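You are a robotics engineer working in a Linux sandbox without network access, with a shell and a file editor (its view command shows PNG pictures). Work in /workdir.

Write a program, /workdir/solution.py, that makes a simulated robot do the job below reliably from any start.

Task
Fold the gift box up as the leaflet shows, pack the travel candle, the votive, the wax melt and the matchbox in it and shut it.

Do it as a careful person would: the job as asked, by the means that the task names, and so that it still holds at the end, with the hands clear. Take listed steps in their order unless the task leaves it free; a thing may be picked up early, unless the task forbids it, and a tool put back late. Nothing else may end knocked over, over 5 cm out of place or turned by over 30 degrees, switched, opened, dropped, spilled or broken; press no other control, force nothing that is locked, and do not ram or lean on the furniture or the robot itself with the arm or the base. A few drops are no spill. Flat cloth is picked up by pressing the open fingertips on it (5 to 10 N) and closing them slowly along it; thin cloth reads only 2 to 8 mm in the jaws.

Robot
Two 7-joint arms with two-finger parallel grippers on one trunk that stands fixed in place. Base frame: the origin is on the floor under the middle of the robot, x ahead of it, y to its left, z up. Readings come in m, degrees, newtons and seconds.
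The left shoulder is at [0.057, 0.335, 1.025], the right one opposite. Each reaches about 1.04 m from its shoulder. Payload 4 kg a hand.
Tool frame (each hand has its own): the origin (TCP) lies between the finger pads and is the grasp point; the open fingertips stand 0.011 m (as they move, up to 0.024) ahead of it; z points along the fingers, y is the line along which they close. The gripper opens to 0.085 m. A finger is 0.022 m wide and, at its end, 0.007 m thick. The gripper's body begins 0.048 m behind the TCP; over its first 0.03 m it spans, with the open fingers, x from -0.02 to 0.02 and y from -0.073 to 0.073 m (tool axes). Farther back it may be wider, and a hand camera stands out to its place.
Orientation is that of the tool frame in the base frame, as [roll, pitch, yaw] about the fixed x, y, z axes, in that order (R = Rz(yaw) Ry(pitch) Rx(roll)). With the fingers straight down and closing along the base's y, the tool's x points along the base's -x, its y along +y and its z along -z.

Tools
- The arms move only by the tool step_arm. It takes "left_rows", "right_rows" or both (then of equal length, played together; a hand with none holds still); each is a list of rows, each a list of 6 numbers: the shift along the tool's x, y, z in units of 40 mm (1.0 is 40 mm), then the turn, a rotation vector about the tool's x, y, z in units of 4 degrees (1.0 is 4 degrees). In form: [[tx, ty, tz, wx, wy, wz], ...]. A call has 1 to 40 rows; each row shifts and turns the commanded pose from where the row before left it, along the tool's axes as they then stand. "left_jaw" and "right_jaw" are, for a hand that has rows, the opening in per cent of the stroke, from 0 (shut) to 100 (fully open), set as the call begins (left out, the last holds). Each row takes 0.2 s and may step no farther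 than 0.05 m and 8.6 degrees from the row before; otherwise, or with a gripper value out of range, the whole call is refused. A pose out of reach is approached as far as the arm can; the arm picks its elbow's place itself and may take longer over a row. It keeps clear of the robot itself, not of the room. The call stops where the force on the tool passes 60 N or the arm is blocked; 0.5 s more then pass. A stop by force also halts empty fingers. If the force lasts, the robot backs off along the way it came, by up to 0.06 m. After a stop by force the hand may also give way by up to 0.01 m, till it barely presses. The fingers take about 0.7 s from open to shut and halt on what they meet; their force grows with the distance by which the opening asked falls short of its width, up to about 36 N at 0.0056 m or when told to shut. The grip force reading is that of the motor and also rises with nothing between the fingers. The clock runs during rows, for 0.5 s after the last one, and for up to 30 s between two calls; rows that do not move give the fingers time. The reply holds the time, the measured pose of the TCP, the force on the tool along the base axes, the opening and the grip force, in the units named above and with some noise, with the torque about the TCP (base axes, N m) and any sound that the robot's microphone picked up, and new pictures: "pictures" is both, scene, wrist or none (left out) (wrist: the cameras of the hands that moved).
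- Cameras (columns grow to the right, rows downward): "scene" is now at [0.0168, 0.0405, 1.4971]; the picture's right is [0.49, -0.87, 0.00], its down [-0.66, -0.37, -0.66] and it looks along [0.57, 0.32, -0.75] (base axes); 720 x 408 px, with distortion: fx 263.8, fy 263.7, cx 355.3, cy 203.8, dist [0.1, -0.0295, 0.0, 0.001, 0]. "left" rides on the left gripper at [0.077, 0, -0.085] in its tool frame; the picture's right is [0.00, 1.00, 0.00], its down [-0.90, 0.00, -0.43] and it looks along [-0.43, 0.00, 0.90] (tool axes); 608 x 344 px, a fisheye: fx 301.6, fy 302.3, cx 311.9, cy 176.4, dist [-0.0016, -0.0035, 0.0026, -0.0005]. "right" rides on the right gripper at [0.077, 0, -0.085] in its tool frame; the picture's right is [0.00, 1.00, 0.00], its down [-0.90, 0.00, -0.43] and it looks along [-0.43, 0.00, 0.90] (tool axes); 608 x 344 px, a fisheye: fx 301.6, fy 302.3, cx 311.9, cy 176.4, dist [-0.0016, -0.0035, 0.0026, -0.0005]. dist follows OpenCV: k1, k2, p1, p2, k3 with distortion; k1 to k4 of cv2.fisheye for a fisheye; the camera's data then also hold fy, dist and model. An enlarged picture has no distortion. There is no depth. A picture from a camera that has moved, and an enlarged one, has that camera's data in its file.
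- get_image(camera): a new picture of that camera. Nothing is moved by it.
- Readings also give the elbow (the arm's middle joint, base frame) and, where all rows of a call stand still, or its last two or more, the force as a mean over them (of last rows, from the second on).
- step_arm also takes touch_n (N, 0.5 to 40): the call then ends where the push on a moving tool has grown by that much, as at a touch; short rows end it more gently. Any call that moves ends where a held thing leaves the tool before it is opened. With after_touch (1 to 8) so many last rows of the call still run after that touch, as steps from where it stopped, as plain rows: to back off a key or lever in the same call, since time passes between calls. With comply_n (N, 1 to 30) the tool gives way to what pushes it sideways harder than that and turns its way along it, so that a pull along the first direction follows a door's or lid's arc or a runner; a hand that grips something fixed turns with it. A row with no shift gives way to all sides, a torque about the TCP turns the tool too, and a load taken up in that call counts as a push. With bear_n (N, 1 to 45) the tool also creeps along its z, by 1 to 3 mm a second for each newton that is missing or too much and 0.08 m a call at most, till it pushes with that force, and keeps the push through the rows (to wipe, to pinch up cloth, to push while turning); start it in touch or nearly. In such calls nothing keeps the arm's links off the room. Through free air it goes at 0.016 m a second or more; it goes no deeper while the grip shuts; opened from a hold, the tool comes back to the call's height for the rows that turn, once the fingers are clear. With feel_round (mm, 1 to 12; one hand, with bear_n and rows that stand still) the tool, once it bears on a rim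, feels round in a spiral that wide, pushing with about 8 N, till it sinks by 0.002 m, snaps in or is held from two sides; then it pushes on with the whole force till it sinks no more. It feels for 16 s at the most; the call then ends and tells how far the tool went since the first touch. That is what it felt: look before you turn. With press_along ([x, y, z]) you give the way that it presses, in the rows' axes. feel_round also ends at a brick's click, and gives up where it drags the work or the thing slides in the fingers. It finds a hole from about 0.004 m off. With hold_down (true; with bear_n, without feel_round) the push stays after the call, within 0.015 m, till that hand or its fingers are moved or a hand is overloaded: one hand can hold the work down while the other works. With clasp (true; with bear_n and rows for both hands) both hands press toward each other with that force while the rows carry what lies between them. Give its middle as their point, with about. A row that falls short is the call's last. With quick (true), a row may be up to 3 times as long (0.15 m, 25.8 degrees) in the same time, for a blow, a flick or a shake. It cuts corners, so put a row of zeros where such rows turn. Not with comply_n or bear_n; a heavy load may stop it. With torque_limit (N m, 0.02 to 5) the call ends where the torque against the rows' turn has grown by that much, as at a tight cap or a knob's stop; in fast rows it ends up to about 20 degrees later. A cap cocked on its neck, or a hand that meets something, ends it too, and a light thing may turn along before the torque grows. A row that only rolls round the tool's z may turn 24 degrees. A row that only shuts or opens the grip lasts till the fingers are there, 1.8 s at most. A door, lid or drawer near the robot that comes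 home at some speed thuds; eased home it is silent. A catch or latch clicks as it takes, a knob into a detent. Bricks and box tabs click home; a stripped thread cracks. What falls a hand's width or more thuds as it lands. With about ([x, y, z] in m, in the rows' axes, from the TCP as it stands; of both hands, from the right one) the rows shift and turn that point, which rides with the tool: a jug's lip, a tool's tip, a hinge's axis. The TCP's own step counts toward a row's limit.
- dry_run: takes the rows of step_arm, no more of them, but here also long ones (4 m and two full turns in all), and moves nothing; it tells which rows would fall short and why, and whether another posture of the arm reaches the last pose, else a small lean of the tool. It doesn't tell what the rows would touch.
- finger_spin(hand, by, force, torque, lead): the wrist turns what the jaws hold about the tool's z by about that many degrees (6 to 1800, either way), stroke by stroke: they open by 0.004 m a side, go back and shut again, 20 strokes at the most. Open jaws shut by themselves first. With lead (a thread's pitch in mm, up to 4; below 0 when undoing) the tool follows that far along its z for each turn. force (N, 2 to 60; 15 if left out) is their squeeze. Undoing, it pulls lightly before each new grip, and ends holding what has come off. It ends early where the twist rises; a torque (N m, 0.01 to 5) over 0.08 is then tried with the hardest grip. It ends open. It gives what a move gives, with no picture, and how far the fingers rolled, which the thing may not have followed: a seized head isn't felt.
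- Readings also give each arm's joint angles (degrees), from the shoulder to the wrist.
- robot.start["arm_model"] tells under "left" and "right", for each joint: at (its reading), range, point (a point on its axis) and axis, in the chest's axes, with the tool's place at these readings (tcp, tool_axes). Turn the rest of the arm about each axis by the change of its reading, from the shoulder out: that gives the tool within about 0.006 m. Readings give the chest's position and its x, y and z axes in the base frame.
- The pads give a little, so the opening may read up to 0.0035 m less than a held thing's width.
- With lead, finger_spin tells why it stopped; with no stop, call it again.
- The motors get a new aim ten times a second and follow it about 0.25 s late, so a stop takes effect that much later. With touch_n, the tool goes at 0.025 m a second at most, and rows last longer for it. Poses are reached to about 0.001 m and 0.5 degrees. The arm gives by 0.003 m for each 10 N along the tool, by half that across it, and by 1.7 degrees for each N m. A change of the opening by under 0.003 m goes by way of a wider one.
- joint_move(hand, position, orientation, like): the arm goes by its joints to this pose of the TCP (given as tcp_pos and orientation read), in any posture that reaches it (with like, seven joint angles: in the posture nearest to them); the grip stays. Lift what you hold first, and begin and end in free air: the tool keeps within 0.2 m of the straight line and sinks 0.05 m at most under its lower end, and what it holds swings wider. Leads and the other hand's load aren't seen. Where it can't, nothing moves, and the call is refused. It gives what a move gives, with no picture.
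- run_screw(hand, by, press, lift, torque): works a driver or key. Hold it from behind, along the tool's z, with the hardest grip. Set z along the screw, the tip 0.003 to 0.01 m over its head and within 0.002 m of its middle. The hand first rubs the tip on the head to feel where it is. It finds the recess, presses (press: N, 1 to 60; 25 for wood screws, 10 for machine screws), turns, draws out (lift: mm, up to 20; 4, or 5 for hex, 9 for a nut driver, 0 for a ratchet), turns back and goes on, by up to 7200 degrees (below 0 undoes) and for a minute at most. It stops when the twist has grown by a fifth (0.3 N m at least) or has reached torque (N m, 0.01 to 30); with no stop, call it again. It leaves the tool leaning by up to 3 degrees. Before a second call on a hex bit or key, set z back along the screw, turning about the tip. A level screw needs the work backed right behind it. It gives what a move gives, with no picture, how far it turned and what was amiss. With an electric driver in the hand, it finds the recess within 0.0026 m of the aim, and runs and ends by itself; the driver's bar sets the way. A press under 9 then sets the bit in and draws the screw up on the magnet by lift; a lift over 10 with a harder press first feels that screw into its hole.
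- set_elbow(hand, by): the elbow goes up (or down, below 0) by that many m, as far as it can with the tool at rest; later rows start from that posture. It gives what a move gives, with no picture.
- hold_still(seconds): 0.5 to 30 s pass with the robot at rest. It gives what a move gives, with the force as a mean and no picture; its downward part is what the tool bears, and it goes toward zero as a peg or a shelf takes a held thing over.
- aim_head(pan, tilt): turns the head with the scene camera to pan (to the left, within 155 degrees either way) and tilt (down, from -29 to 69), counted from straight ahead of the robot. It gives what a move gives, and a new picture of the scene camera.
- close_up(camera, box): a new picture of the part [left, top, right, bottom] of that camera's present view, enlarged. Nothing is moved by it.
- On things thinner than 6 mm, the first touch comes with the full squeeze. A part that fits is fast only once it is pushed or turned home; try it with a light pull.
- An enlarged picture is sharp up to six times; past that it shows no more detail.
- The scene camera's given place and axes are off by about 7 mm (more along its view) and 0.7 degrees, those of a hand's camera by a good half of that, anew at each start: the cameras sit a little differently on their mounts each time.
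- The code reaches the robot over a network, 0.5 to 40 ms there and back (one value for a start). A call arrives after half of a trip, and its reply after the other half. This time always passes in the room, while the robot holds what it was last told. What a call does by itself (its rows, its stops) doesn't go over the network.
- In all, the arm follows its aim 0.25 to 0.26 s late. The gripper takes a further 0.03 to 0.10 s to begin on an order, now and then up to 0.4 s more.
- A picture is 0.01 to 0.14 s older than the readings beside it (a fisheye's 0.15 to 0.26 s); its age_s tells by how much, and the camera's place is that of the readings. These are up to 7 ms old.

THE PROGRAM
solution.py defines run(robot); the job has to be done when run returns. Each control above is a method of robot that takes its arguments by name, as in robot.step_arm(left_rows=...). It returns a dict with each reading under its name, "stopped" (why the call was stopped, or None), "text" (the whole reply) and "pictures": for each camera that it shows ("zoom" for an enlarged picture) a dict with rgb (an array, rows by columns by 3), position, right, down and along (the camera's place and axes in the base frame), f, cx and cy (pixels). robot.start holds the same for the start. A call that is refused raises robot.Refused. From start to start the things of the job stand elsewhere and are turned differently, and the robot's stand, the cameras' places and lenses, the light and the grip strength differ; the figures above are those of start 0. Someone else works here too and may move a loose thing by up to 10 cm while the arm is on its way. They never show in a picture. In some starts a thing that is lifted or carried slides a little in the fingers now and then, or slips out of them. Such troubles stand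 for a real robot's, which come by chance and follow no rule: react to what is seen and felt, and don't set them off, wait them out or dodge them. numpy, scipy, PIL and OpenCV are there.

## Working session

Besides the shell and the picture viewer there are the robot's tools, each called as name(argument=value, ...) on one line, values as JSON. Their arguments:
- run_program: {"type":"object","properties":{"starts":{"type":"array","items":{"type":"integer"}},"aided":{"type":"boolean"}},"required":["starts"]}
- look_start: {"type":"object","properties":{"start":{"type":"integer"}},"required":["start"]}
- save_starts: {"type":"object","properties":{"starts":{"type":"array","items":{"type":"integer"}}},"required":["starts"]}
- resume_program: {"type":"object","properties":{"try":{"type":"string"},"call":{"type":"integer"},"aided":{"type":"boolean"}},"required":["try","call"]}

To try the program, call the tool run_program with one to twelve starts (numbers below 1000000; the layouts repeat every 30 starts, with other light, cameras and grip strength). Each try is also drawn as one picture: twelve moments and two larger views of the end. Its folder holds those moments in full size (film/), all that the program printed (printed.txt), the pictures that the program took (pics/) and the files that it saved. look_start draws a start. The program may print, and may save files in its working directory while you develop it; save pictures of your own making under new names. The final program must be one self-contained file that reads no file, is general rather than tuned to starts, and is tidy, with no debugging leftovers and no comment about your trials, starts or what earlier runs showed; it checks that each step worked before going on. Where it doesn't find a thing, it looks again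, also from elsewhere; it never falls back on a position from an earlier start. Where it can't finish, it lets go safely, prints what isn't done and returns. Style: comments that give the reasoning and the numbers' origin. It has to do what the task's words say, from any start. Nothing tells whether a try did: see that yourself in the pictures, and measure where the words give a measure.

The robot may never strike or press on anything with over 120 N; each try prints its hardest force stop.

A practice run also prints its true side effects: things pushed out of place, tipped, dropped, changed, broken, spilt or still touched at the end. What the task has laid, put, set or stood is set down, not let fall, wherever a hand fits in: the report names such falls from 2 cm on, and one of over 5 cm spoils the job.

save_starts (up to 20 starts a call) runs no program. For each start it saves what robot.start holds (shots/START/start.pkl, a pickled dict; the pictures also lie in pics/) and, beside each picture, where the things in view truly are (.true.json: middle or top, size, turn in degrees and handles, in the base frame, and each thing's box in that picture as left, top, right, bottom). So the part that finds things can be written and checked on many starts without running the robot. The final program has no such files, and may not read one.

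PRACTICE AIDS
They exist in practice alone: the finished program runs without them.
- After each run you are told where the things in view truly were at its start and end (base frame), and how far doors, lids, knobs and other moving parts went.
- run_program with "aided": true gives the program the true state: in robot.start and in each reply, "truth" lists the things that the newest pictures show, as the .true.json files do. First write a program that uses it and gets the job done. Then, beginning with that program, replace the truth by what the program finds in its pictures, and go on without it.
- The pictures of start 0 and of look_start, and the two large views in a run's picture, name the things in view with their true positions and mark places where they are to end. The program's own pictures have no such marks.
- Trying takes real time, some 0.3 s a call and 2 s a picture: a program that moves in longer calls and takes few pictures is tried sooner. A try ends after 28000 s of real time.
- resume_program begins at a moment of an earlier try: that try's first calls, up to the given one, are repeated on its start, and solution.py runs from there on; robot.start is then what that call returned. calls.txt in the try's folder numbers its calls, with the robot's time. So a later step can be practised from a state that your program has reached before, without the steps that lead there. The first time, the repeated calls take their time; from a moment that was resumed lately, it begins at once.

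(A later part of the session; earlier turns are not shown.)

```bash
cd /workdir && cat src/00* src/10* src/20* src/30*
```

```text
"""Fold the gift box as its leaflet shows, pack the four things in it and shut it.

Lengths are in mm, angles in degrees and forces in N; the robot's metres are converted where they
come in. One hand holds the card down while the other, with shut fingers, folds it. A model of the
card is fitted to the pictures before and after every fold, and a model of the arms picks the hand
and the postures that reach the work without touching anything else.
"""
import itertools
import re

import cv2
import numpy as np
from scipy import ndimage
from scipy.optimize import least_squares
from scipy.spatial import cKDTree
from scipy.spatial.distance import cdist
from scipy.spatial.transform import Rotation

HANDS = ("left", "right")
EX, EY, UP = np.eye(3)


class Failed(Exception):
    """A step that could not be done."""


# ---------------------------------------------------------------------------------------------
# Geometry
# ---------------------------------------------------------------------------------------------

def vec(*values):
    return np.array(values, float)


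def wrap(angle):
    return (angle + 180) % 360 - 180


def other(hand):
    return HANDS[hand == "left"]


def azimuth(v):
    return np.degrees(np.arctan2(v[..., 1], v[..., 0]))


def toward(angle):
    """The level unit vector with this azimuth."""
    a = np.radians(angle)
    return np.stack([np.cos(a), np.sin(a), 0 * a], -1)


def turn(rotation_vector):
    return Rotation.from_rotvec(np.radians(rotation_vector)).as_matrix()


def turn_about(axis, angle):
    return turn(np.multiply.outer(angle, axis))


def placed(frame, points):
    """Points given in a level frame (x, y, z, yaw), in the base frame."""
    return np.asarray(points, float) @ turn_about(UP, frame[3]).T + frame[:3]


def local(frame, points):
    return (np.asarray(points, float) - frame[:3]) @ turn_about(UP, frame[3])


def along_outline(corners, spacing):
    """Points evenly spread along a closed polygon."""
    points = []
    for a, b in zip(corners, np.roll(corners, -1, 0)):
        n = max(1, round(np.linalg.norm(b - a) / spacing))
        points.append(a + np.outer((np.arange(n) + 0.5) / n, b - a))
    return np.vstack(points)


# A stance is a hand's pose as six numbers: the fingertips' place; the lean of the hand from the
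# upright, as a level vector in degrees; and the azimuth of its camera side. A straight line
# between two stances never takes the wrist the long way round.

def stance(tip, camera, tilt=0.0, lean=0.0):
    return np.r_[tip, tilt * toward(lean)[:2], camera].astype(float)


def stances(tips, camera, tilt=0.0, lean=0.0):
    return np.array([stance(tip, camera, tilt, lean) for tip in tips])


def moved(pose, shift):
    return pose + np.r_[shift, 0, 0, 0]


def stances_placed(frame, poses):
    out = np.array(poses, float)
    out[..., :3] = placed(frame, out[..., :3])
    out[..., 3:5] = out[..., 3:5] @ turn_about(UP, frame[3])[:2, :2].T
    out[..., 5] += frame[3]
    return out


def leaning(lean):
    return turn(np.stack([-lean[..., 1], lean[..., 0], 0 * lean[..., 0]], -1))


def tip_length(opening):
    """From the TCP to the fingertips: 11 mm when open, 24 when shut, on a 57.5 mm link's arc."""
    return np.sqrt(57.5 ** 2 - (opening / 2 - 5.7) ** 2) - 33


def tool_pose(pose, opening):
    """The TCP and the tool's axes of stances."""
    axes = leaning(pose[..., 3:5]) @ turn_about(UP, pose[..., 5]) * [1, -1, -1]
    return pose[..., :3] - axes[..., 2] * tip_length(opening), axes


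def stance_of(tcp, axes, opening):
    z = axes[:, 2]
    lean = np.degrees(np.arccos(np.clip(-z[2], -1, 1))) * toward(azimuth(-z))[:2]
    return np.r_[tcp + z * tip_length(opening), lean, azimuth(leaning(lean).T @ axes[:, 0])]


def step_counts(way, step, turn_step):
    """How many steps of at most this size each leg of a way takes."""
    legs = np.diff(way, axis=0)
    steps = np.maximum(np.linalg.norm(legs[:, :3], axis=1) / step,
                       np.linalg.norm(legs[:, 3:], axis=1) / turn_step)
    return np.maximum(1, np.ceil(steps - 1e-6)).astype(int)


def subdivided(way, counts):
    """The stances after each step, without the first."""
    return np.vstack([np.linspace(a, b, n + 1)[1:] for a, b, n in zip(way, way[1:], counts)])


def sampled(way, step=25, turn_step=10):
    way = np.array(way, float)
    if len(way) == 1:
        return way
    return np.vstack([way[:1], subdivided(way, step_counts(way, step, turn_step))])


# ---------------------------------------------------------------------------------------------
# The arms: reach and bulk
# ---------------------------------------------------------------------------------------------

# Link lengths from robot.start["arm_model"]. The right arm is the left one's mirror image.
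SHOULDER = vec(60, 335, 1025)
UPPER_ARM, FOREARM, WRIST_TO_TCP = 421.0, 314.5, 309.5
MIRROR = {"left": vec(1, 1, 1), "right": vec(1, -1, 1)}
# The joints' ranges, less 10 to 20 degrees at the stops, at the straight elbow and at the
# straight wrist: near those the controller swings the elbow out.
JOINT_LOW = vec(-120, 8, -165, 20, -165, 16, -163)
JOINT_HIGH = vec(120, 115, 165, 138, 165, 112, 163)

# The hand as spheres (x, y, z, radius) in the tool frame, measured in the scene camera's close-ups.
HAND_BODY = np.array([
    (0, 0, -75, 37), (0, 0, -110, 42), (0, 0, -150, 48), (0, 0, -195, 48), (0, 0, -240, 50),
    (-30, 0, -100, 28), (79, 0, -94, 26), (50, 0, -105, 24), (48, 25, -150, 34),
    (48, -25, -150, 34)], float)
FINGER_SPHERES = 4  # the first spheres of an arm, which are meant to touch the work


def hand_spheres(opening):
    half, tip = opening / 2, tip_length(opening)
    links = [(half + 3, tip - 12, 11), (half + 3, tip - 30, 13), (0.6 * half + 18, -34, 18),
             (0.3 * half + 39, -58, 22), (40, -80, 22)]
    fingers = [(0, side * y, z, radius) for y, z, radius in links for side in (1, -1)]
    return np.vstack([fingers, HAND_BODY])


def joint_angles(hand, tcp, axes):
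    """The joints and the elbow's place for tool poses, with the elbow up as the controller has it."""
    mirror = MIRROR[hand]
    axes = axes * np.outer(mirror, mirror)
    wrist = tcp * mirror - axes[:, :, 2] * WRIST_TO_TCP
    span = np.linalg.norm(wrist - SHOULDER, axis=1, keepdims=True)
    out = (wrist - SHOULDER) / span
    up = UP - out * out[:, 2:]
    foot = np.minimum((UPPER_ARM ** 2 - FOREARM ** 2 + span ** 2) / (2 * span), UPPER_ARM)
    rise = np.sqrt(np.maximum(UPPER_ARM ** 2 - foot ** 2, 0))
    elbow = SHOULDER + out * foot + up / np.linalg.norm(up, axis=1, keepdims=True) * rise
    angles, link_axes = [], np.eye(3)[None]
    for link in (elbow - SHOULDER, wrist - elbow, axes[:, :, 2]):
        d = (link[:, None] @ link_axes)[:, 0]
        roll = azimuth(d)
        bend = np.degrees(np.arctan2(np.hypot(d[:, 0], d[:, 1]), d[:, 2]))
        link_axes = link_axes @ turn_about(UP, roll) @ turn_about(EY, bend)
        angles += [roll, bend]
    angles.append(wrap(azimuth((axes[:, None, :, 0] @ link_axes)[:, 0]) - 180))
    return np.stack(angles, 1), elbow * mirror


def arm_spheres(hand, tcp, axes, opening, elbow):
    """Spheres round the hand, forearm and upper arm, for each of the tool poses."""
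    hand_model = hand_spheres(opening)
    wrist = tcp - axes[:, :, 2] * WRIST_TO_TCP
    shoulder = SHOULDER * MIRROR[hand]
    links = [wrist + t * (elbow - wrist) for t in np.linspace(0, 1, 6)]
    links += [elbow + t * (shoulder - elbow) for t in (0.2, 0.4, 0.6)]
    centres = np.concatenate([tcp[:, None] + hand_model[:, :3] @ axes.transpose(0, 2, 1),
                              np.stack(links, 1)], 1)
    # The links are 92 mm thick; the rest allows for the elbow's own choice of place.
    radii = np.r_[hand_model[:, 3], 58, 58, 60, 63, 66, 70, 64, 58, 56]
    return np.concatenate([centres, np.broadcast_to(radii[:, None], (len(tcp), len(radii), 1))], 2)


def postures(hand, poses, opening=0.0):
    """For stances: the degrees to spare in the tightest joint, the spheres and the joints."""
    tcp, axes = tool_pose(np.atleast_2d(poses), opening)
    joints, elbow = joint_angles(hand, tcp, axes)
    spare = np.minimum(joints - JOINT_LOW, JOINT_HIGH - joints).min(1)
    return spare, arm_spheres(hand, tcp, axes, opening, elbow), joints


def unwound(hand, pose, last_joint=None):
    """The same stance, with the camera's azimuth counted as the wrist's last joint turns."""
    tcp, axes = tool_pose(pose[None], 0)
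    if last_joint is None:
        last_joint = joint_angles(hand, tcp, axes)[0][0, 6]
    wrist = tcp[0] - axes[0, :, 2] * WRIST_TO_TCP
    near = azimuth(wrist - SHOULDER * MIRROR[hand]) - last_joint * MIRROR[hand][1]
    return np.r_[pose[:5], near + wrap(pose[5] - near)]


def sphere_gap(spheres, others):
    """For each set of spheres, the least gap to the other spheres."""
    others = others.reshape(-1, 4)
    gaps = (cdist(spheres[..., :3].reshape(-1, 3), others[:, :3]) - others[:, 3]).min(1)
    return (gaps.reshape(spheres.shape[:-1]) - spheres[..., 3]).min(-1)


def point_gap(spheres, tree):
    """For each set of spheres, the least gap to a cloud of points; wide gaps count as 60 mm."""
    distance = tree.query(spheres[..., :3], distance_upper_bound=130)[0]
    return np.minimum(distance - spheres[..., 3], 60).min(-1)


# ---------------------------------------------------------------------------------------------
# The card
# ---------------------------------------------------------------------------------------------

# The flat blank in its own frame: the origin under the middle of the base, y toward the lid,
# z up. Measured in hand-camera pictures laid flat onto the table's plane.
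THICK = 3.0
SIDE_HINGE, SIDE_EDGE, EAR_HINGE = 71.5, 106.2, 60.7
FRONT_HINGE, TOP_HINGE, INNER_HINGE, INNER_EDGE = -64.0, -99.2, -105.9, -138.2
BACK_HINGE, LID_HINGE, FLAP_HINGE, FLAP_EDGE = 64.2, 99.1, 217.3, 243.8
WING_HINGE, WING_EDGE = 67.0, 93.5
WALL_HEIGHT = 38.0
SIDE_NAME = {-1: "left", 1: "right"}


def symmetric(*right_half):
    return list(right_half) + [(-x, y) for x, y in right_half[::-1]]


def card_panels():
    """Each panel's parent, a point on its hinge, the way it extends from there, and its outline."""
    panels = {
        "base": (None, (0, 0), (0, 1), symmetric((SIDE_HINGE, FRONT_HINGE), (SIDE_HINGE, BACK_HINGE))),
        "front": ("base", (0, FRONT_HINGE), (0, -1), symmetric((SIDE_HINGE, FRONT_HINGE), (SIDE_HINGE, TOP_HINGE))),
        "top": ("front", (0, TOP_HINGE), (0, -1), symmetric((68, TOP_HINGE), (68, INNER_HINGE))),
        "inner": ("top", (0, INNER_HINGE), (0, -1),
                  symmetric((68, INNER_HINGE), (65.2, INNER_EDGE), (57.5, INNER_EDGE), (53.5, -141.2),
                            (25, -141.2), (20.5, INNER_EDGE))),
        "back": ("base", (0, BACK_HINGE), (0, 1), symmetric((SIDE_HINGE, BACK_HINGE), (SIDE_HINGE, LID_HINGE))),
        "lid": ("back", (0, LID_HINGE), (0, 1), symmetric((WING_HINGE, LID_HINGE), (WING_HINGE, FLAP_HINGE))),
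        "flap": ("lid", (0, FLAP_HINGE), (0, 1), symmetric((62, FLAP_HINGE), (50.5, FLAP_EDGE))),
    }
    wall = [(SIDE_HINGE, -EAR_HINGE), (SIDE_EDGE, -EAR_HINGE), (SIDE_EDGE, EAR_HINGE), (SIDE_HINGE, EAR_HINGE)]
    ear = [(74.5, EAR_HINGE), (104.1, EAR_HINGE), (104.1, 84), (94.3, 103.8), (74.5, 103.8)]
    wing = [(WING_HINGE, 105), (76, 109.3), (86, 120.5), (WING_EDGE, 135), (WING_EDGE, 200.3), (WING_HINGE, 210.7)]
    for sx, name in SIDE_NAME.items():
        panels[f"{name} side"] = ("base", (sx * SIDE_HINGE, 0), (sx, 0), np.multiply(wall, (sx, 1)))
        panels[f"{name} wing"] = ("lid", (sx * WING_HINGE, 0), (sx, 0), np.multiply(wing, (sx, 1)))
        for sy, end in ((-1, "front"), (1, "back")):
            panels[f"{name} {end} ear"] = (f"{name} side", (0, sy * EAR_HINGE), (0, sy), np.multiply(ear, (sx, sy)))
    return {name: (parent, vec(*hinge, THICK / 2), np.cross(vec(*out, 0), UP),
                   np.c_[outline, np.zeros(len(outline))])
            for name, (parent, hinge, out, outline) in panels.items()}


PANELS = card_panels()


def panel_cover(outline, spacing=9):
    """Points that cover a panel, for clearances."""
    low, high = outline.min(0), outline.max(0)
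    contour = outline[:, :2].astype(np.float32)
    grid = [(x, y, 0) for x in np.arange(low[0], high[0], spacing) for y in np.arange(low[1], high[1], spacing)
            if cv2.pointPolygonTest(contour, (x, y), False) > 0]
    return np.vstack([along_outline(outline, spacing), outline] + grid) + UP * THICK / 2


PANEL_COVER = {name: panel_cover(panel[3]) for name, panel in PANELS.items()}


class Card:
    """The box as it lies: x, y, the table's height z, yaw, and each hinge's angle by its panel's name.

    The angle of "base" is the body's tilt, which is below 0 when its front is off the table.
    """

    def __init__(self, values):
        self.values = {**dict.fromkeys(PANELS, 0.0), **values}

    def __getitem__(self, name):
        return self.values[name]

    def changed(self, values):
        return Card({**self.values, **values})

    def frame(self):
        return vec(self["x"], self["y"], self["z"], self["yaw"])

    def maps(self):
        """For each panel, the rotation and shift that take its flat points to the base frame."""
        turns = turn(np.array([panel[2] * self[name] for name, panel in PANELS.items()]))
        maps = {None: (turn_about(UP, self["yaw"]), self.frame()[:3])}
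        for (name, (parent, hinge, _, _)), fold in zip(PANELS.items(), turns):
            axes, shift = maps[parent]
            maps[name] = (axes @ fold, shift + axes @ (hinge - fold @ hinge))
        del maps[None]
        lowest = min((PANELS[name][3] @ maps[name][0][2] + maps[name][1][2]).min() for name in ("base", "lid"))
        return {name: (axes, shift + UP * (self["z"] - lowest)) for name, (axes, shift) in maps.items()}

    def lid_frame(self):
        """The level frame in which the lid has its flat coordinates, were it pressed to the table."""
        axes, shift = self.maps()["lid"]
        hinge = axes @ (EY * LID_HINGE) + shift - toward(self["yaw"] + 90) * LID_HINGE
        return vec(hinge[0], hinge[1], self["z"], self["yaw"])

    def points(self, names=PANELS):
        maps = self.maps()
        return np.vstack([PANEL_COVER[name] @ maps[name][0].T + maps[name][1] for name in names])


def lid_point(back, lid, distance):
    """(y, z) in the box's frame of a point in the lid's plane, that far from the lid's hinge."""
    wall = (LID_HINGE - BACK_HINGE) * toward(back) + distance * toward(back + lid)
    return vec(BACK_HINGE + wall[0], THICK / 2 + wall[1])

cat: 'src/00*': No such file or directory
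```

```bash
cd /workdir && cat src/40* src/50*
```

```text
# ---------------------------------------------------------------------------------------------
# Seeing
# ---------------------------------------------------------------------------------------------

# Colours as (log red/green, log blue/green), less those of the picture's greys. Taken that way
# they vary by about 0.03 between cameras and lights. The candle's is its label's, the matchbox's its top's.
COLOURS = {"grey": (0, 0), "card": (0.30, 0.06), "travel candle": (0.14, -0.26), "votive": (0.23, -0.70),
           "wax melt": (0.19, 0.32), "matchbox": (-0.28, 0.30)}
LABEL = {name: number for number, name in enumerate([*COLOURS, "dark"])}

# The task gives a good half of 7 mm and 0.7 degrees as a hand camera's error, and all of it for the
# scene camera.
ERROR_SPREAD = np.repeat([[5, 0.4], [8, 0.7]], 3, axis=1)

RIM = [along_outline(panel[3], 6) for panel in PANELS.values()]
RIM_PANEL = np.repeat(np.arange(len(RIM)), [len(rim) for rim in RIM])
RIM_ENDS = np.cumsum([len(rim) for rim in RIM])[:-1]
RIM = np.vstack(RIM)


def card_rim(maps, eye):
    """The rim of each panel's face toward the eye. The cut edges are brown and don't count."""
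    axes, shifts = (np.array(part) for part in zip(*maps.values()))
    from_above = ((eye - shifts) * axes[:, :, 2]).sum(1) > THICK / 2
    shifts = shifts + axes[:, :, 2] * THICK * from_above[:, None]
    return (axes[RIM_PANEL] @ RIM[:, :, None])[:, :, 0] + shifts[RIM_PANEL]


def closed(mask, size=5):
    return cv2.morphologyEx(mask.astype(np.uint8), cv2.MORPH_CLOSE, np.ones((size, size), np.uint8)) > 0


def depth_in(mask):
    return cv2.distanceTransform(mask.astype(np.uint8), cv2.DIST_L2, 5)


class View:
    """A picture with its pixels sorted by colour.

    error holds the camera's shift and turn on its mount, in the mount's axes. blockers are spheres
    round what may hide the card.
    """

    def __init__(self, picture, camera, mount, error, blockers):
        self.picture, self.camera, self.mount, self.error = picture, camera, mount, error
        self.smooth = cv2.GaussianBlur(np.asarray(picture["rgb"], np.float32), (0, 0), 0.7) + 4
        light = self.smooth.mean(2)
        colour = np.log(self.smooth[..., [0, 2]] / self.smooth[..., 1:2])
        greys = (light > 80) & (np.abs(colour[..., 0]) < 0.2) & (np.abs(colour[..., 1] + 0.1) < 0.3)
        if not greys.any():
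            raise Failed("a picture shows nothing to judge its colours by")
        colour -= np.median(colour[greys], axis=0)
        self.light = light / np.median(light[greys])
        self.labels = np.argmin([((colour - known) ** 2).sum(2) for known in COLOURS.values()], 0).astype(np.uint8)
        self.labels[self.light < 0.33] = LABEL["dark"]
        self.pink = closed(self.labels == LABEL["card"])  # closed over the creases and the slits
        self.blocked = self.discs(blockers + [0, 0, 0, 3])
        self.hidden = (self.blocked | ~closed(self.labels != LABEL["dark"], 9)) & ~self.pink
        self.usable = depth_in(np.pad(~self.hidden, 1))[1:-1, 1:-1] > 3
        # The distance to the pink's outline, with hidden pixels taken to be like their nearest neighbours.
        nearest = ndimage.distance_transform_edt(self.hidden, return_distances=False, return_indices=True)
        filled = self.pink[tuple(nearest)]
        signed = np.where(filled, 0.5 - depth_in(filled), depth_in(~filled) - 0.5)
        self.outline_distance = cv2.GaussianBlur(signed.clip(-200, 200), (0, 0), 0.8)

    def eye(self):
        return vec(*self.picture["position"]) * 1000 + self.mount @ self.error[:3]

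    def project(self, points):
        """The columns and rows of points, by OpenCV's lens models; far off the picture if behind it."""
        p = self.picture
        axes = turn(self.mount @ self.error[3:]) @ np.column_stack([p["right"], p["down"], p["along"]])
        x, y, z = np.moveaxis((points - self.eye()) @ axes, -1, 0)
        k = p.get("dist")
        if p.get("model") == "fisheye":
            off = np.hypot(x, y) + 1e-9
            angle = np.arctan2(off, z)
            scale = angle * np.polyval([*k[::-1], 1], np.minimum(angle, 1.3) ** 2) / off
            x, y = x * scale, y * scale
        else:
            x, y = x / np.maximum(z, 1), y / np.maximum(z, 1)
            if k is not None:
                r2 = np.minimum(x * x + y * y, 3)
                scale = np.polyval([k[4], k[1], k[0], 1], r2) + 2 * np.clip(k[2] * y + k[3] * x, -0.1, 0.1)
                x, y = x * scale + k[3] * r2, y * scale + k[2] * r2
        return np.stack([p["cx"] + p["f"] * x, p["cy"] + p.get("fy", p["f"]) * y], -1).clip(-5000, 5000)

    def discs(self, spheres):
        mask = np.zeros(self.labels.shape, np.uint8)
        rays = spheres[:, :3] - self.eye()
        distance = np.linalg.norm(rays, axis=1)
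        ahead = (rays @ self.picture["along"] > 0.3 * distance) & (distance > spheres[:, 3] * 1.05)
        across = np.cross(rays, self.picture["down"] + 0.01 * np.asarray(self.picture["right"]))
        across /= np.linalg.norm(across, axis=1, keepdims=True)
        upward = np.cross(rays, across) / distance[:, None]
        ring = toward(np.arange(0, 360, 30))
        for centre, radius, a, b, far in zip(*(part[ahead] for part in (spheres[:, :3], spheres[:, 3], across, upward, distance))):
            rim = centre + radius / np.sqrt(1 - (radius / far) ** 2) * (ring[:, :1] * a + ring[:, 1:2] * b)
            cv2.fillPoly(mask, [self.project(rim).round().astype(np.int32)], 1)
        return mask > 0

    def sample(self, image, points, outside=0):
        """An image's values where points are seen."""
        at = np.atleast_3d(self.project(points).reshape(-1, points.shape[-2], 2)).astype(np.float32)
        values = cv2.remap(image, at, None, cv2.INTER_NEAREST, borderValue=outside)
        return values.reshape(points.shape[:-1] + image.shape[2:])

    def drawn(self, card):
        """The card's silhouette, and the pixels of its rim points."""
        pixels = self.project(card_rim(card.maps(), self.eye()))
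        mask = np.zeros(self.labels.shape, np.uint8)
        for face in np.split((pixels * 8).round().astype(np.int32), RIM_ENDS):
            cv2.fillPoly(mask, [face], 1, shift=3)
        return mask > 0, pixels

    def area_per_pixel(self, card):
        return (np.linalg.norm(card.frame()[:3] - self.eye()) / self.picture["f"]) ** 2

    def outline_points(self, card):
        """Which rim points lie on the silhouette's outline, where nothing hides it."""
        mask, pixels = self.drawn(card)
        pixels = pixels[None].astype(np.float32)
        depth = cv2.remap(depth_in(closed(mask)), pixels, None, cv2.INTER_LINEAR, borderValue=9)[0]
        usable = cv2.remap(self.usable.astype(np.uint8), pixels, None, cv2.INTER_NEAREST)[0]
        return (depth < 1.8) & (usable > 0)

    def offsets(self, maps, chosen):
        """How many pixels those rim points lie outside the pink."""
        pixels = self.project(card_rim(maps, self.eye())[chosen])
        return ndimage.map_coordinates(self.outline_distance, pixels.T[::-1], order=1, mode="nearest")


def agreement(card, views):
    """The area in square mm where the model covers pink, less that where it covers something else."""
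    total = 0.0
    for view in views:
        mask = view.drawn(card)[0]
        total += (2 * np.count_nonzero(mask & view.pink) - np.count_nonzero(mask & ~view.hidden)) * view.area_per_pixel(card)
    return total


def scanned(card, views, name, values, reluctance=0.5):
    """The card with that one value tried in turn; the present one is kept unless another is clearly better."""
    trials = [card] + [card.changed({name: value}) for value in values]
    return max(trials, key=lambda trial: agreement(trial, views) - reluctance * abs(trial[name] - card[name]))


def fitted(card, views, spread, errors=None, prior=None):
    """Fit the card's outline to the pink one by robust Gauss-Newton steps.

    spread names the values to fit, with how far each may be from the prior's. errors, if given, are
    the cameras' mounting errors and are fitted too, in place. Returns the card, the share of its
    visible outline that lies within 2 pixels or 2.5 mm of the pink's, and how uncertain each value remains.
    """
    names, cameras = list(spread), sorted({view.camera for view in views}) if errors else []
    x = np.concatenate([[card[name] for name in names]] + [errors[camera] for camera in cameras])
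    expected = np.r_[[(prior or card)[name] for name in names], np.zeros(6 * len(cameras))]
    sigma = np.concatenate([list(spread.values())] + [ERROR_SPREAD[int(camera == "scene")] for camera in cameras])

    def unpack(x):
        for i, camera in enumerate(cameras):
            errors[camera][:] = x[len(names) + 6 * i:][:6]
        return card.changed(dict(zip(names, x)))

    def offsets(x):
        maps = unpack(x).maps()
        return np.concatenate([view.offsets(maps, part) for view, part in zip(views, chosen)])

    for pixels in (12, 6, 3, 2, 1.5) if not errors else (20, 12, 6, 3, 2, 1.5, 1.5):
        chosen = [view.outline_points(unpack(x)) for view in views]
        for _ in range(2):
            now = offsets(x)
            slopes = np.stack([(offsets(x + 0.1 * unit) - now) / 0.1 for unit in np.eye(len(x))], 1)
            # Neighbouring points share their errors, so ten of them count as one.
            weights = 0.1 / (1 + (now / pixels) ** 2) ** 2
            stiffness = slopes.T @ (slopes * weights[:, None]) + np.diag(sigma ** -2.0)
            x = x - np.linalg.solve(stiffness, slopes.T @ (weights * now) + (x - expected) / sigma ** 2)
    sizes = np.concatenate([np.linalg.norm(card_rim(unpack(x).maps(), view.eye())[part] - view.eye(), axis=1) / view.picture["f"]
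                            for view, part in zip(views, chosen)])
    close = np.abs(offsets(x)) < np.maximum(2, 2.5 / sizes)
    doubt = dict(zip(names, np.sqrt(np.diag(np.linalg.inv(stiffness)))))
    return unpack(x), close.sum() / max(len(close), 40), doubt


def plane_grid(centre, half, spacing):
    """Points on the level plane through centre; the first index runs along x, the second along y."""
    steps = np.arange(-half, half + spacing / 2, spacing)
    return centre + np.stack([*np.meshgrid(steps, steps, indexing="ij"), np.zeros((len(steps),) * 2)], -1)


def find_blank(view, table, doubt):
    """The flat blank as the pink patch of about its area, 690 square cm; None if there is none."""
    grid = plane_grid(vec(500, 0, table + THICK), 1000, 4)
    patches, count = ndimage.label(ndimage.binary_opening(view.sample(view.pink.astype(np.uint8), grid), iterations=2))
    areas = np.bincount(patches.ravel())[1:] * 16
    if not count or areas.max() < 40000:
        return None
    middle = grid[patches == np.argmax(areas) + 1].mean(0)
    offset = Card(dict(x=0, y=0, z=0, yaw=0)).points().mean(0)[1]
    fits = []
    for half in (0, 180):  # the outline is nearly the same end for end, so both ways are fitted
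        trials = [Card(dict(zip("xyz", middle - toward(yaw + 90) * offset), z=table, yaw=yaw))
                  for yaw in range(half, half + 180, 6)]
        rough = max(trials, key=lambda card: agreement(card, [view]))
        fits.append(fitted(rough, [view], dict(x=30, y=30, yaw=15, z=doubt)))
    card, share, _ = max(fits, key=lambda fit: fit[1])
    return card if share > 0.7 else None


class TableMap:
    """Where the table is bare, and a cloud of points over whatever else stands on it."""

    SPACING = 5.0

    def __init__(self, view, blank):
        self.view, self.level = view, blank["z"]
        self.grid = plane_grid(vec(500, -100, self.level), 900, self.SPACING)
        # The table is the smooth grey round the blank. Even against the grey wall its edge is a step
        # of over 2 per cent a pixel. Its holes are the blank and the loose things.
        steps = np.hypot(*(cv2.Sobel(np.log(view.smooth), -1, dx, 1 - dx) for dx in (0, 1))).max(2) / 8
        plain = (steps < 0.014) & (view.labels == LABEL["grey"]) & (view.light > 0.55) & ~view.blocked
        patches = view.sample(ndimage.label(ndimage.binary_opening(plain, iterations=2))[0].astype(np.float32), self.grid).astype(int)
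        self.card = self.flat(view.drawn(blank)[0])
        beside = np.bincount(patches[self.grown(self.card, 40)], minlength=2)[1:]
        bare = self.grown(np.isin(patches, 1 + np.flatnonzero(beside > 0.1 * beside.max())), 7)
        hull = np.zeros(bare.shape, np.uint8)
        self.top = cv2.fillConvexPoly(hull, cv2.convexHull(np.argwhere(bare)[:, ::-1].astype(np.int32)), 1) > 0
        self.open_ground = bare | (self.grown(self.card, 20) & self.top)
        self.room, self.points = None, None

    def flat(self, mask):
        return self.view.sample(mask.astype(np.uint8), self.grid) > 0

    def grown(self, mask, radius):
        return depth_in(~mask) * self.SPACING <= radius

    def opened(self, mask, radius):
        return self.grown(depth_in(mask) * self.SPACING > radius, radius)

    def at(self, image, points):
        cells = np.round((points[..., :2] - self.grid[0, 0, :2]) / self.SPACING).astype(int)
        return image[tuple(np.moveaxis(cells.clip(0, len(image) - 1), -1, 0))]

    def complete(self, things):
        """Count the places of the loose things as bare, and raise obstacles over the rest."""
        view = self.view
        loose = self.flat(view.discs(np.array([(*thing.middle(), 48) for thing in things])))
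        free = ~self.opened(~(self.open_ground | (loose & self.top)), 9)
        self.room = depth_in(free) * self.SPACING
        floor = self.flat((view.light < 0.65) & np.isin(view.labels, (LABEL["grey"], LABEL["dark"]))) & ~self.top
        clear = free | floor | loose | self.grown(self.card, 10)
        # What is narrower than 30 mm is the table's own edge or a leg; what is nearer than 230 mm, the robot.
        taken = self.opened(self.flat(~view.blocked) & ~clear, 15) & (self.grid[..., 0] > 230)
        # One picture has no depth, so each thing is taken to be as tall as its outline allows, up to the leaflet's 270 mm.
        columns = self.grid[::3, ::3][taken[::3, ::3]][:, None] + np.arange(0, 280, 18.0)[:, None] * UP
        eye = view.eye()
        behind = eye + (columns - eye) * ((eye[2] - self.level) / (eye[2] - columns[..., 2:]))
        self.points = columns[np.cumsum(self.at(clear, behind), axis=1) == 0]


# Each thing's height, the width at which it is gripped, its length across that, and the area
# and height of the patch of its colour. The votive and the melt show their sides too.
THINGS = {"travel candle": (26, 48, 48, 1130, 26), "matchbox": (17, 36, 53, 1850, 17),
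          "votive": (28, 41, 41, 1320, 14), "wax melt": (18, 44, 46, 1400, 9)}


class Thing:
    """A thing to pack: the middle of its foot, and the azimuth of its length."""

    def __init__(self, name, foot, heading=0.0):
        self.name, self.foot, self.heading = name, foot, heading
        self.height, self.width, self.length = THINGS[name][:3]
        self.round = name != "matchbox"
< truncated lines 274-292 >
...L["votive"], size)) < 4 / spacing
    labels[near_votive & (labels == LABEL["travel candle"])] = LABEL["votive"]
    own = ndimage.binary_fill_holes(closed(labels == LABEL[name], size))  # over the lettering
    patches, count = ndimage.label(~closed(~own, size))
    found = []
    for number, box in enumerate(ndimage.find_objects(patches), 1):
        cells = grid[box][patches[box] == number]
        middle = cells.mean(0)
        ray = view.eye() - middle
        sides = width * 2 * (height - level) * np.hypot(*ray[:2]) / ray[2]
        misfit = abs(np.log(len(cells) * spacing ** 2 / (area + sides)))
        if misfit > 0.4 or np.linalg.norm(middle[:2] - near[:2]) > within:
            continue
        spreads, directions = np.linalg.eigh(np.cov(cells[:, :2].T))
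        ring = middle + toward(np.arange(0, 360, 15)) * 55
        # Bare table round it tells it from the pieces of the other kit, some of which have its colour.
        if spreads[1] > 5 * spreads[0] or ground.at(ground.open_ground, ring).mean() < 0.35:
            continue
        (x, y), (a, b), angle = cv2.minAreaRect(cells[:, :2].astype(np.float32))
        heading = angle + 90 * (b > a)
        if name == "matchbox":
            middle = vec(x, y, middle[2])
        found.append((misfit + np.linalg.norm(middle - near) / 1500, Thing(name, middle - UP * level, heading)))
    return min(found, key=lambda pair: pair[0])[1] if found else None


# ---------------------------------------------------------------------------------------------
# Moving the arms
# ---------------------------------------------------------------------------------------------

STROKE = 85.0
ROW_SHIFT, ROW_TURN, ROWS_PER_CALL = 40.0, 4.0, 40  # step_arm's units and its longest call
# A row may go 50 mm and 8.6 degrees; a leaning hand's rows come out up to a sixth over their stances'.
FAST_STEP, FAST_TURN = 42.0, 7.2
AMPLE, HOPELESS = 16.0, -100.0  # margins beyond which more, or less, makes no difference


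class Arms:
    """Sends ways of stances to the robot and keeps track of the poses that it aims at."""

    def __init__(self, robot):
        self.robot = robot
        self.reading = robot.start
        self.opening = {hand: min(self.width(hand), STROKE) for hand in HANDS}
        self.aim = {hand: self.measured(hand) for hand in HANDS}

    def measured(self, hand):
        axes = Rotation.from_euler("xyz", self.reading[f"{hand}_orientation"], degrees=True).as_matrix()
        return vec(*self.reading[f"{hand}_tcp_pos"]) * 1000, axes

    def width(self, hand):
        return self.reading[f"{hand}_gripper_width"] * 1000

    def force(self, hand):
        return vec(*self.reading.get(f"{hand}_mean force", self.reading[f"{hand}_wrist_force"]))

    def elbow(self, hand):
        return vec(*self.reading[f"{hand}_elbow"]) * 1000

    def tip(self, hand):
        tcp, axes = self.measured(hand)
        return tcp + axes[:, 2] * tip_length(self.width(hand))

    def spheres(self, hand):
        tcp, axes = self.measured(hand)
        return arm_spheres(hand, tcp[None], axes[None], self.width(hand), self.elbow(hand)[None])[0]

    def stance(self, hand, opening=None):
        pose = stance_of(*self.aim[hand], self.opening[hand] if opening is None else opening)
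        return unwound(hand, pose, self.reading[f"{hand}_joint angles"][6])

    def resync(self, *hands):
        """Aim where the hands are. In free air this drops the offset that a push has left behind."""
        for hand in hands:
            self.aim[hand] = self.measured(hand)

    def move(self, ways, openings=None, step=30.0, wait=0, **options):
        """Play a list of stances for each hand given; True if a touch ended it early."""
        self.opening.update(openings or {})
        tracks = {}
        for hand, way in ways.items():
            way = np.vstack([self.stance(hand), way])
            way[1:, 5] += wrap(way[1, 5] - way[0, 5]) - (way[1, 5] - way[0, 5])
            tracks[hand] = subdivided(way, step_counts(way, step, FAST_TURN))
        count = max(map(len, tracks.values())) + wait
        tracks = {hand: track[np.minimum(np.arange(count), len(track) - 1)] for hand, track in tracks.items()}
        arguments = {f"{hand}_jaw": 100 * width / STROKE for hand, width in (openings or {}).items()}
        for first in range(0, count, ROWS_PER_CALL):
            for hand, track in tracks.items():
                tcp, axes = tool_pose(track[first:first + ROWS_PER_CALL], self.opening[hand])
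                back = np.concatenate([self.aim[hand][1][None], axes[:-1]]).transpose(0, 2, 1)
                shifts = (back @ np.diff(np.vstack([self.aim[hand][0], tcp]), axis=0)[:, :, None])[:, :, 0]
                turns = Rotation.from_matrix(back @ axes).as_rotvec(degrees=True)
                arguments[f"{hand}_rows"] = np.hstack([shifts / ROW_SHIFT, turns / ROW_TURN]).round(6).tolist()
                self.aim[hand] = (tcp[-1], axes[-1])
            self.reading = self.robot.step_arm(**arguments, **options)
            stopped = self.reading["stopped"] or ""
            if stopped or "out of reach" in self.reading["text"]:
                self.resync(*ways)
                if "touch_n" in options and "changed" in stopped:
                    return True
                if "held thing left" not in stopped:
                    raise Failed(stopped or "a pose was out of reach")
                # Card that was only pressed counts as held too. The way is clear either way, and
                # whoever carries a thing checks the grip at its end.
                row = min(first + int(re.search(r"row (\d+)", stopped).group(1)), count - 1)
                return self.move({hand: track[row:] for hand, track in tracks.items()}, step=step + 3, **options)
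            if "bear_n" in options:  # a bearing tool creeps by itself, so only its reading tells where it is
                self.aim.update({hand: (self.measured(hand)[0], self.aim[hand][1]) for hand in ways})
        return False

    def go(self, hand, way, opening=None, **options):
        return self.move({hand: way}, None if opening is None else {hand: opening}, **options)

    def shift(self, hand, by, opening=None, **options):
        return self.go(hand, moved(self.stance(hand, opening), by), opening, **options)

    def grip(self, hand, opening, wait=3):
        self.shift(hand, 0 * UP, opening, wait=wait)

    def touch(self, hand, by, force=3):
        """Go slowly until something is felt; False if nothing was."""
        return self.shift(hand, by, step=2, touch_n=force)

    def bear(self, hand, direction, force, by=0 * UP, **options):
        """Push that hard in a direction of the base frame."""
        along = (direction @ self.aim[hand][1]).tolist()
        self.shift(hand, by, bear_n=force, press_along=along, **options)

    def lift(self, hand, by=55):
        self.shift(hand, UP * by, step=20)
        self.resync(hand)

    def level_elbow(self, hand):
        """Bring the elbow back up if it has swung away from where the plans expect it."""
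        tcp, axes = self.measured(hand)
        expected = joint_angles(hand, tcp[None], axes[None])[1][0]
        if np.linalg.norm(expected - self.elbow(hand)) > 90:
            self.reading = self.robot.set_elbow(hand=hand, by=0.3)
            self.resync(hand)


class Planner:
    """Finds postures and ways that keep the arms off each other and off what is on the table."""

    def __init__(self, arms, table, points):
        self.arms, self.table = arms, table
        self.points = points
        self.tree = cKDTree(points)

    def including(self, *points):
        return Planner(self.arms, self.table, np.vstack([self.points, *points]))

    def room_gap(self, spheres):
        bulk = spheres[..., FINGER_SPHERES:, :]
        return np.minimum(point_gap(spheres, self.tree), (bulk[..., 2] - bulk[..., 3]).min(-1) - self.table)

    def is_clear(self, hand, way, opening, others, load=None):
        """Whether a way is in reach and keeps 12 mm from everything, or as much as its ends do."""
        poses = sampled(way)
        spare, spheres, _ = postures(hand, poses, opening)
        if spare.min() < min(-5, spare[0] - 3, spare[-1] - 3):
            return False
        gaps = [self.room_gap(spheres), sphere_gap(spheres, others) - 8]
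        if load is not None:
            carried = poses[:, None, :3] + load
            gaps.append(self.tree.query(carried, distance_upper_bound=60)[0].min(1) + 6)
        from_ends = np.linalg.norm(poses[:, None, :3] - poses[[0, -1], :3], axis=2)
        for gap in gaps:
            gap = np.minimum(gap, 12)
            if (gap < np.minimum((gap[[0, -1]] + 0.15 * from_ends).min(1), 12) - 2).any():
                return False
        return True

    def route(self, hand, start, goal, opening, others, load=None):
        """The shortest clear way of a few: straight, over a height, or round by seeded detours."""
        def at_height(pose, height):
            return np.r_[pose[:2], max(pose[2], self.table + height), pose[3:]]

        ways = [[start, goal]]
        heights = (100, 170, 250) if load is None else (0, 100, 170)
        random = np.random.default_rng(0)
        for height in heights:
            a, b = at_height(start, height), at_height(goal, height)
            ways.append([start, a, b, goal])
            for _ in range(25):
                aside = np.r_[random.normal(0, 90, 2), 0]
                shares = np.sort(random.uniform(-0.3, 1.3, 2)).clip(0, 1)
                ways.append([start, a] + [moved(a + t * (b - a), aside) for t in shares] + [b, goal])
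        climb = 1 if load is None else 10  # a load stays low, so that it can't fall far
        ways.sort(key=lambda way: len(sampled(way)) + climb * max(pose[2] for pose in way) / 100)
        for way in ways:
            if self.is_clear(hand, way, opening, others, load):
                return np.array(way)
        return None

    def parking_stance(self, hand, busy):
        """An upright stance on the arm's own side, well above the work and away from some spheres."""
        side = MIRROR[hand][1]
        poses = np.array([stance((x, y * side, self.table + z), 0)
                          for z in (220, 320) for x, y in ((400, 470), (340, 620), (200, 740))])
        spheres = postures(hand, poses)[1]
        return poses[np.argmax(np.minimum(np.minimum(self.room_gap(spheres), sphere_gap(spheres, busy) - 40), 40))]

    def park(self, hand):
        self.travel({hand: self.parking_stance(hand, self.arms.spheres(other(hand)))})

    def legs(self, order, openings, load):
        """The ways for moves made one after the other, or None if one of them isn't clear."""
        here = {hand: self.arms.stance(hand, openings[hand]) for hand in HANDS}
        bulk = {hand: self.arms.spheres(hand) for hand in HANDS}
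        legs = []
        for hand, goal in order:
            goal = unwound(hand, goal)
            there = postures(hand, goal, openings[hand])[1][0]
            if sphere_gap(there, bulk[other(hand)]) < -5:
                return None
            way = self.route(hand, here[hand], goal, openings[hand], bulk[other(hand)], load.get(hand))
            if way is None:
                return None
            legs.append((hand, way))
            here[hand], bulk[hand] = goal, there
        return legs

    def can_overlap(self, legs, openings):
        """Whether two arms' ways stay apart when they are played together, row for row."""
        tracks = [sampled(way, FAST_STEP, FAST_TURN) for _, way in legs]
        rows = np.arange(max(map(len, tracks)))
        a, b = (postures(hand, track[np.minimum(rows, len(track) - 1)], openings[hand])[1]
                for (hand, _), track in zip(legs, tracks))
        gaps = np.array([sphere_gap(one, two) for one, two in zip(a, b)])
        return gaps.min() >= min(25, gaps[0] - 1, gaps[-1] - 1)

    def travel(self, goals, openings=None, load=None, stay=()):
        """Take hands through free air to stances. An arm that is in the way steps aside first."""
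        self.arms.resync(*goals)
        widths = {**self.arms.opening, **(openings or {})}
        orders = [list(order) for order in itertools.permutations(goals.items())]
        busy = {hand: np.vstack([self.arms.spheres(hand), *postures(hand, goals.get(hand, self.arms.stance(hand)))[1]]) for hand in HANDS}
        parks = [(hand, self.parking_stance(hand, busy[other(hand)])) for hand in HANDS if hand not in stay]
        orders += [list(first) + order for count in (1, 2) for first in itertools.permutations(parks, count)
                   for order in orders if first[-1][0] != order[0][0]]
        legs = next(filter(None, (self.legs(order, widths, load or {}) for order in orders)), None)
        if legs is None:
            raise Failed("found no free way for the arms")
        together = len(legs) == 2 and self.can_overlap(legs, widths)
        for group in [legs] if together else [[leg] for leg in legs]:
            ways = {hand: sampled(way, FAST_STEP, FAST_TURN)[1:] for hand, way in group}
            jaws = {hand: width for hand, width in (openings or {}).items() if hand in ways}
            self.arms.move(ways, jaws, step=FAST_STEP + 3, wait=1)
            self.arms.resync(*ways)
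            for hand in ways:
                self.arms.level_elbow(hand)

    def sweep(self, hand, way, opening=0.0):
        """The margin of a worker's way, and the spheres that it sweeps.

        A margin counts mm of clearance or half degrees at a joint, whichever are fewer.
        """
        spare, spheres, joints = postures(hand, sampled(way, 35, 25), opening)
        if spare.min() < -20 or np.abs(np.diff(joints[:, 6])).max(initial=0) > 180:
            return HOPELESS, spheres
        return min(2 * spare.min(), self.room_gap(spheres).min(), AMPLE), spheres

    def best_stance(self, hand, poses, busy, opening=0.0):
        """The margin and the best of some stances beside the spheres of the other arm."""
        spare, spheres, _ = postures(hand, poses, opening)
        # Of equally free stances: the most upright, which slips least, and the nearest.
        change = wrap(poses[:, 3:] - self.arms.stance(hand)[3:])
        effort = 0.08 * np.linalg.norm(poses[:, 3:5], axis=1) + 0.01 * np.linalg.norm(change, axis=1)
        margins = np.minimum(2 * spare, AMPLE)
        order = np.argsort(effort - margins)
        best, best_score = order[0], -np.inf
        for part in np.array_split(order, len(order) // 40 + 1):
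            if margins[part[0]] - effort[part[0]] <= best_score:
                break
            gaps = np.minimum(self.room_gap(spheres[part]), sphere_gap(spheres[part], busy) - 5)
            margins[part] = np.minimum(margins[part], gaps)
            pick = part[np.argmax(margins[part] - effort[part])]
            if margins[pick] - effort[pick] > best_score:
                best, best_score = pick, margins[pick] - effort[pick]
        return margins[best], poses[best]
```

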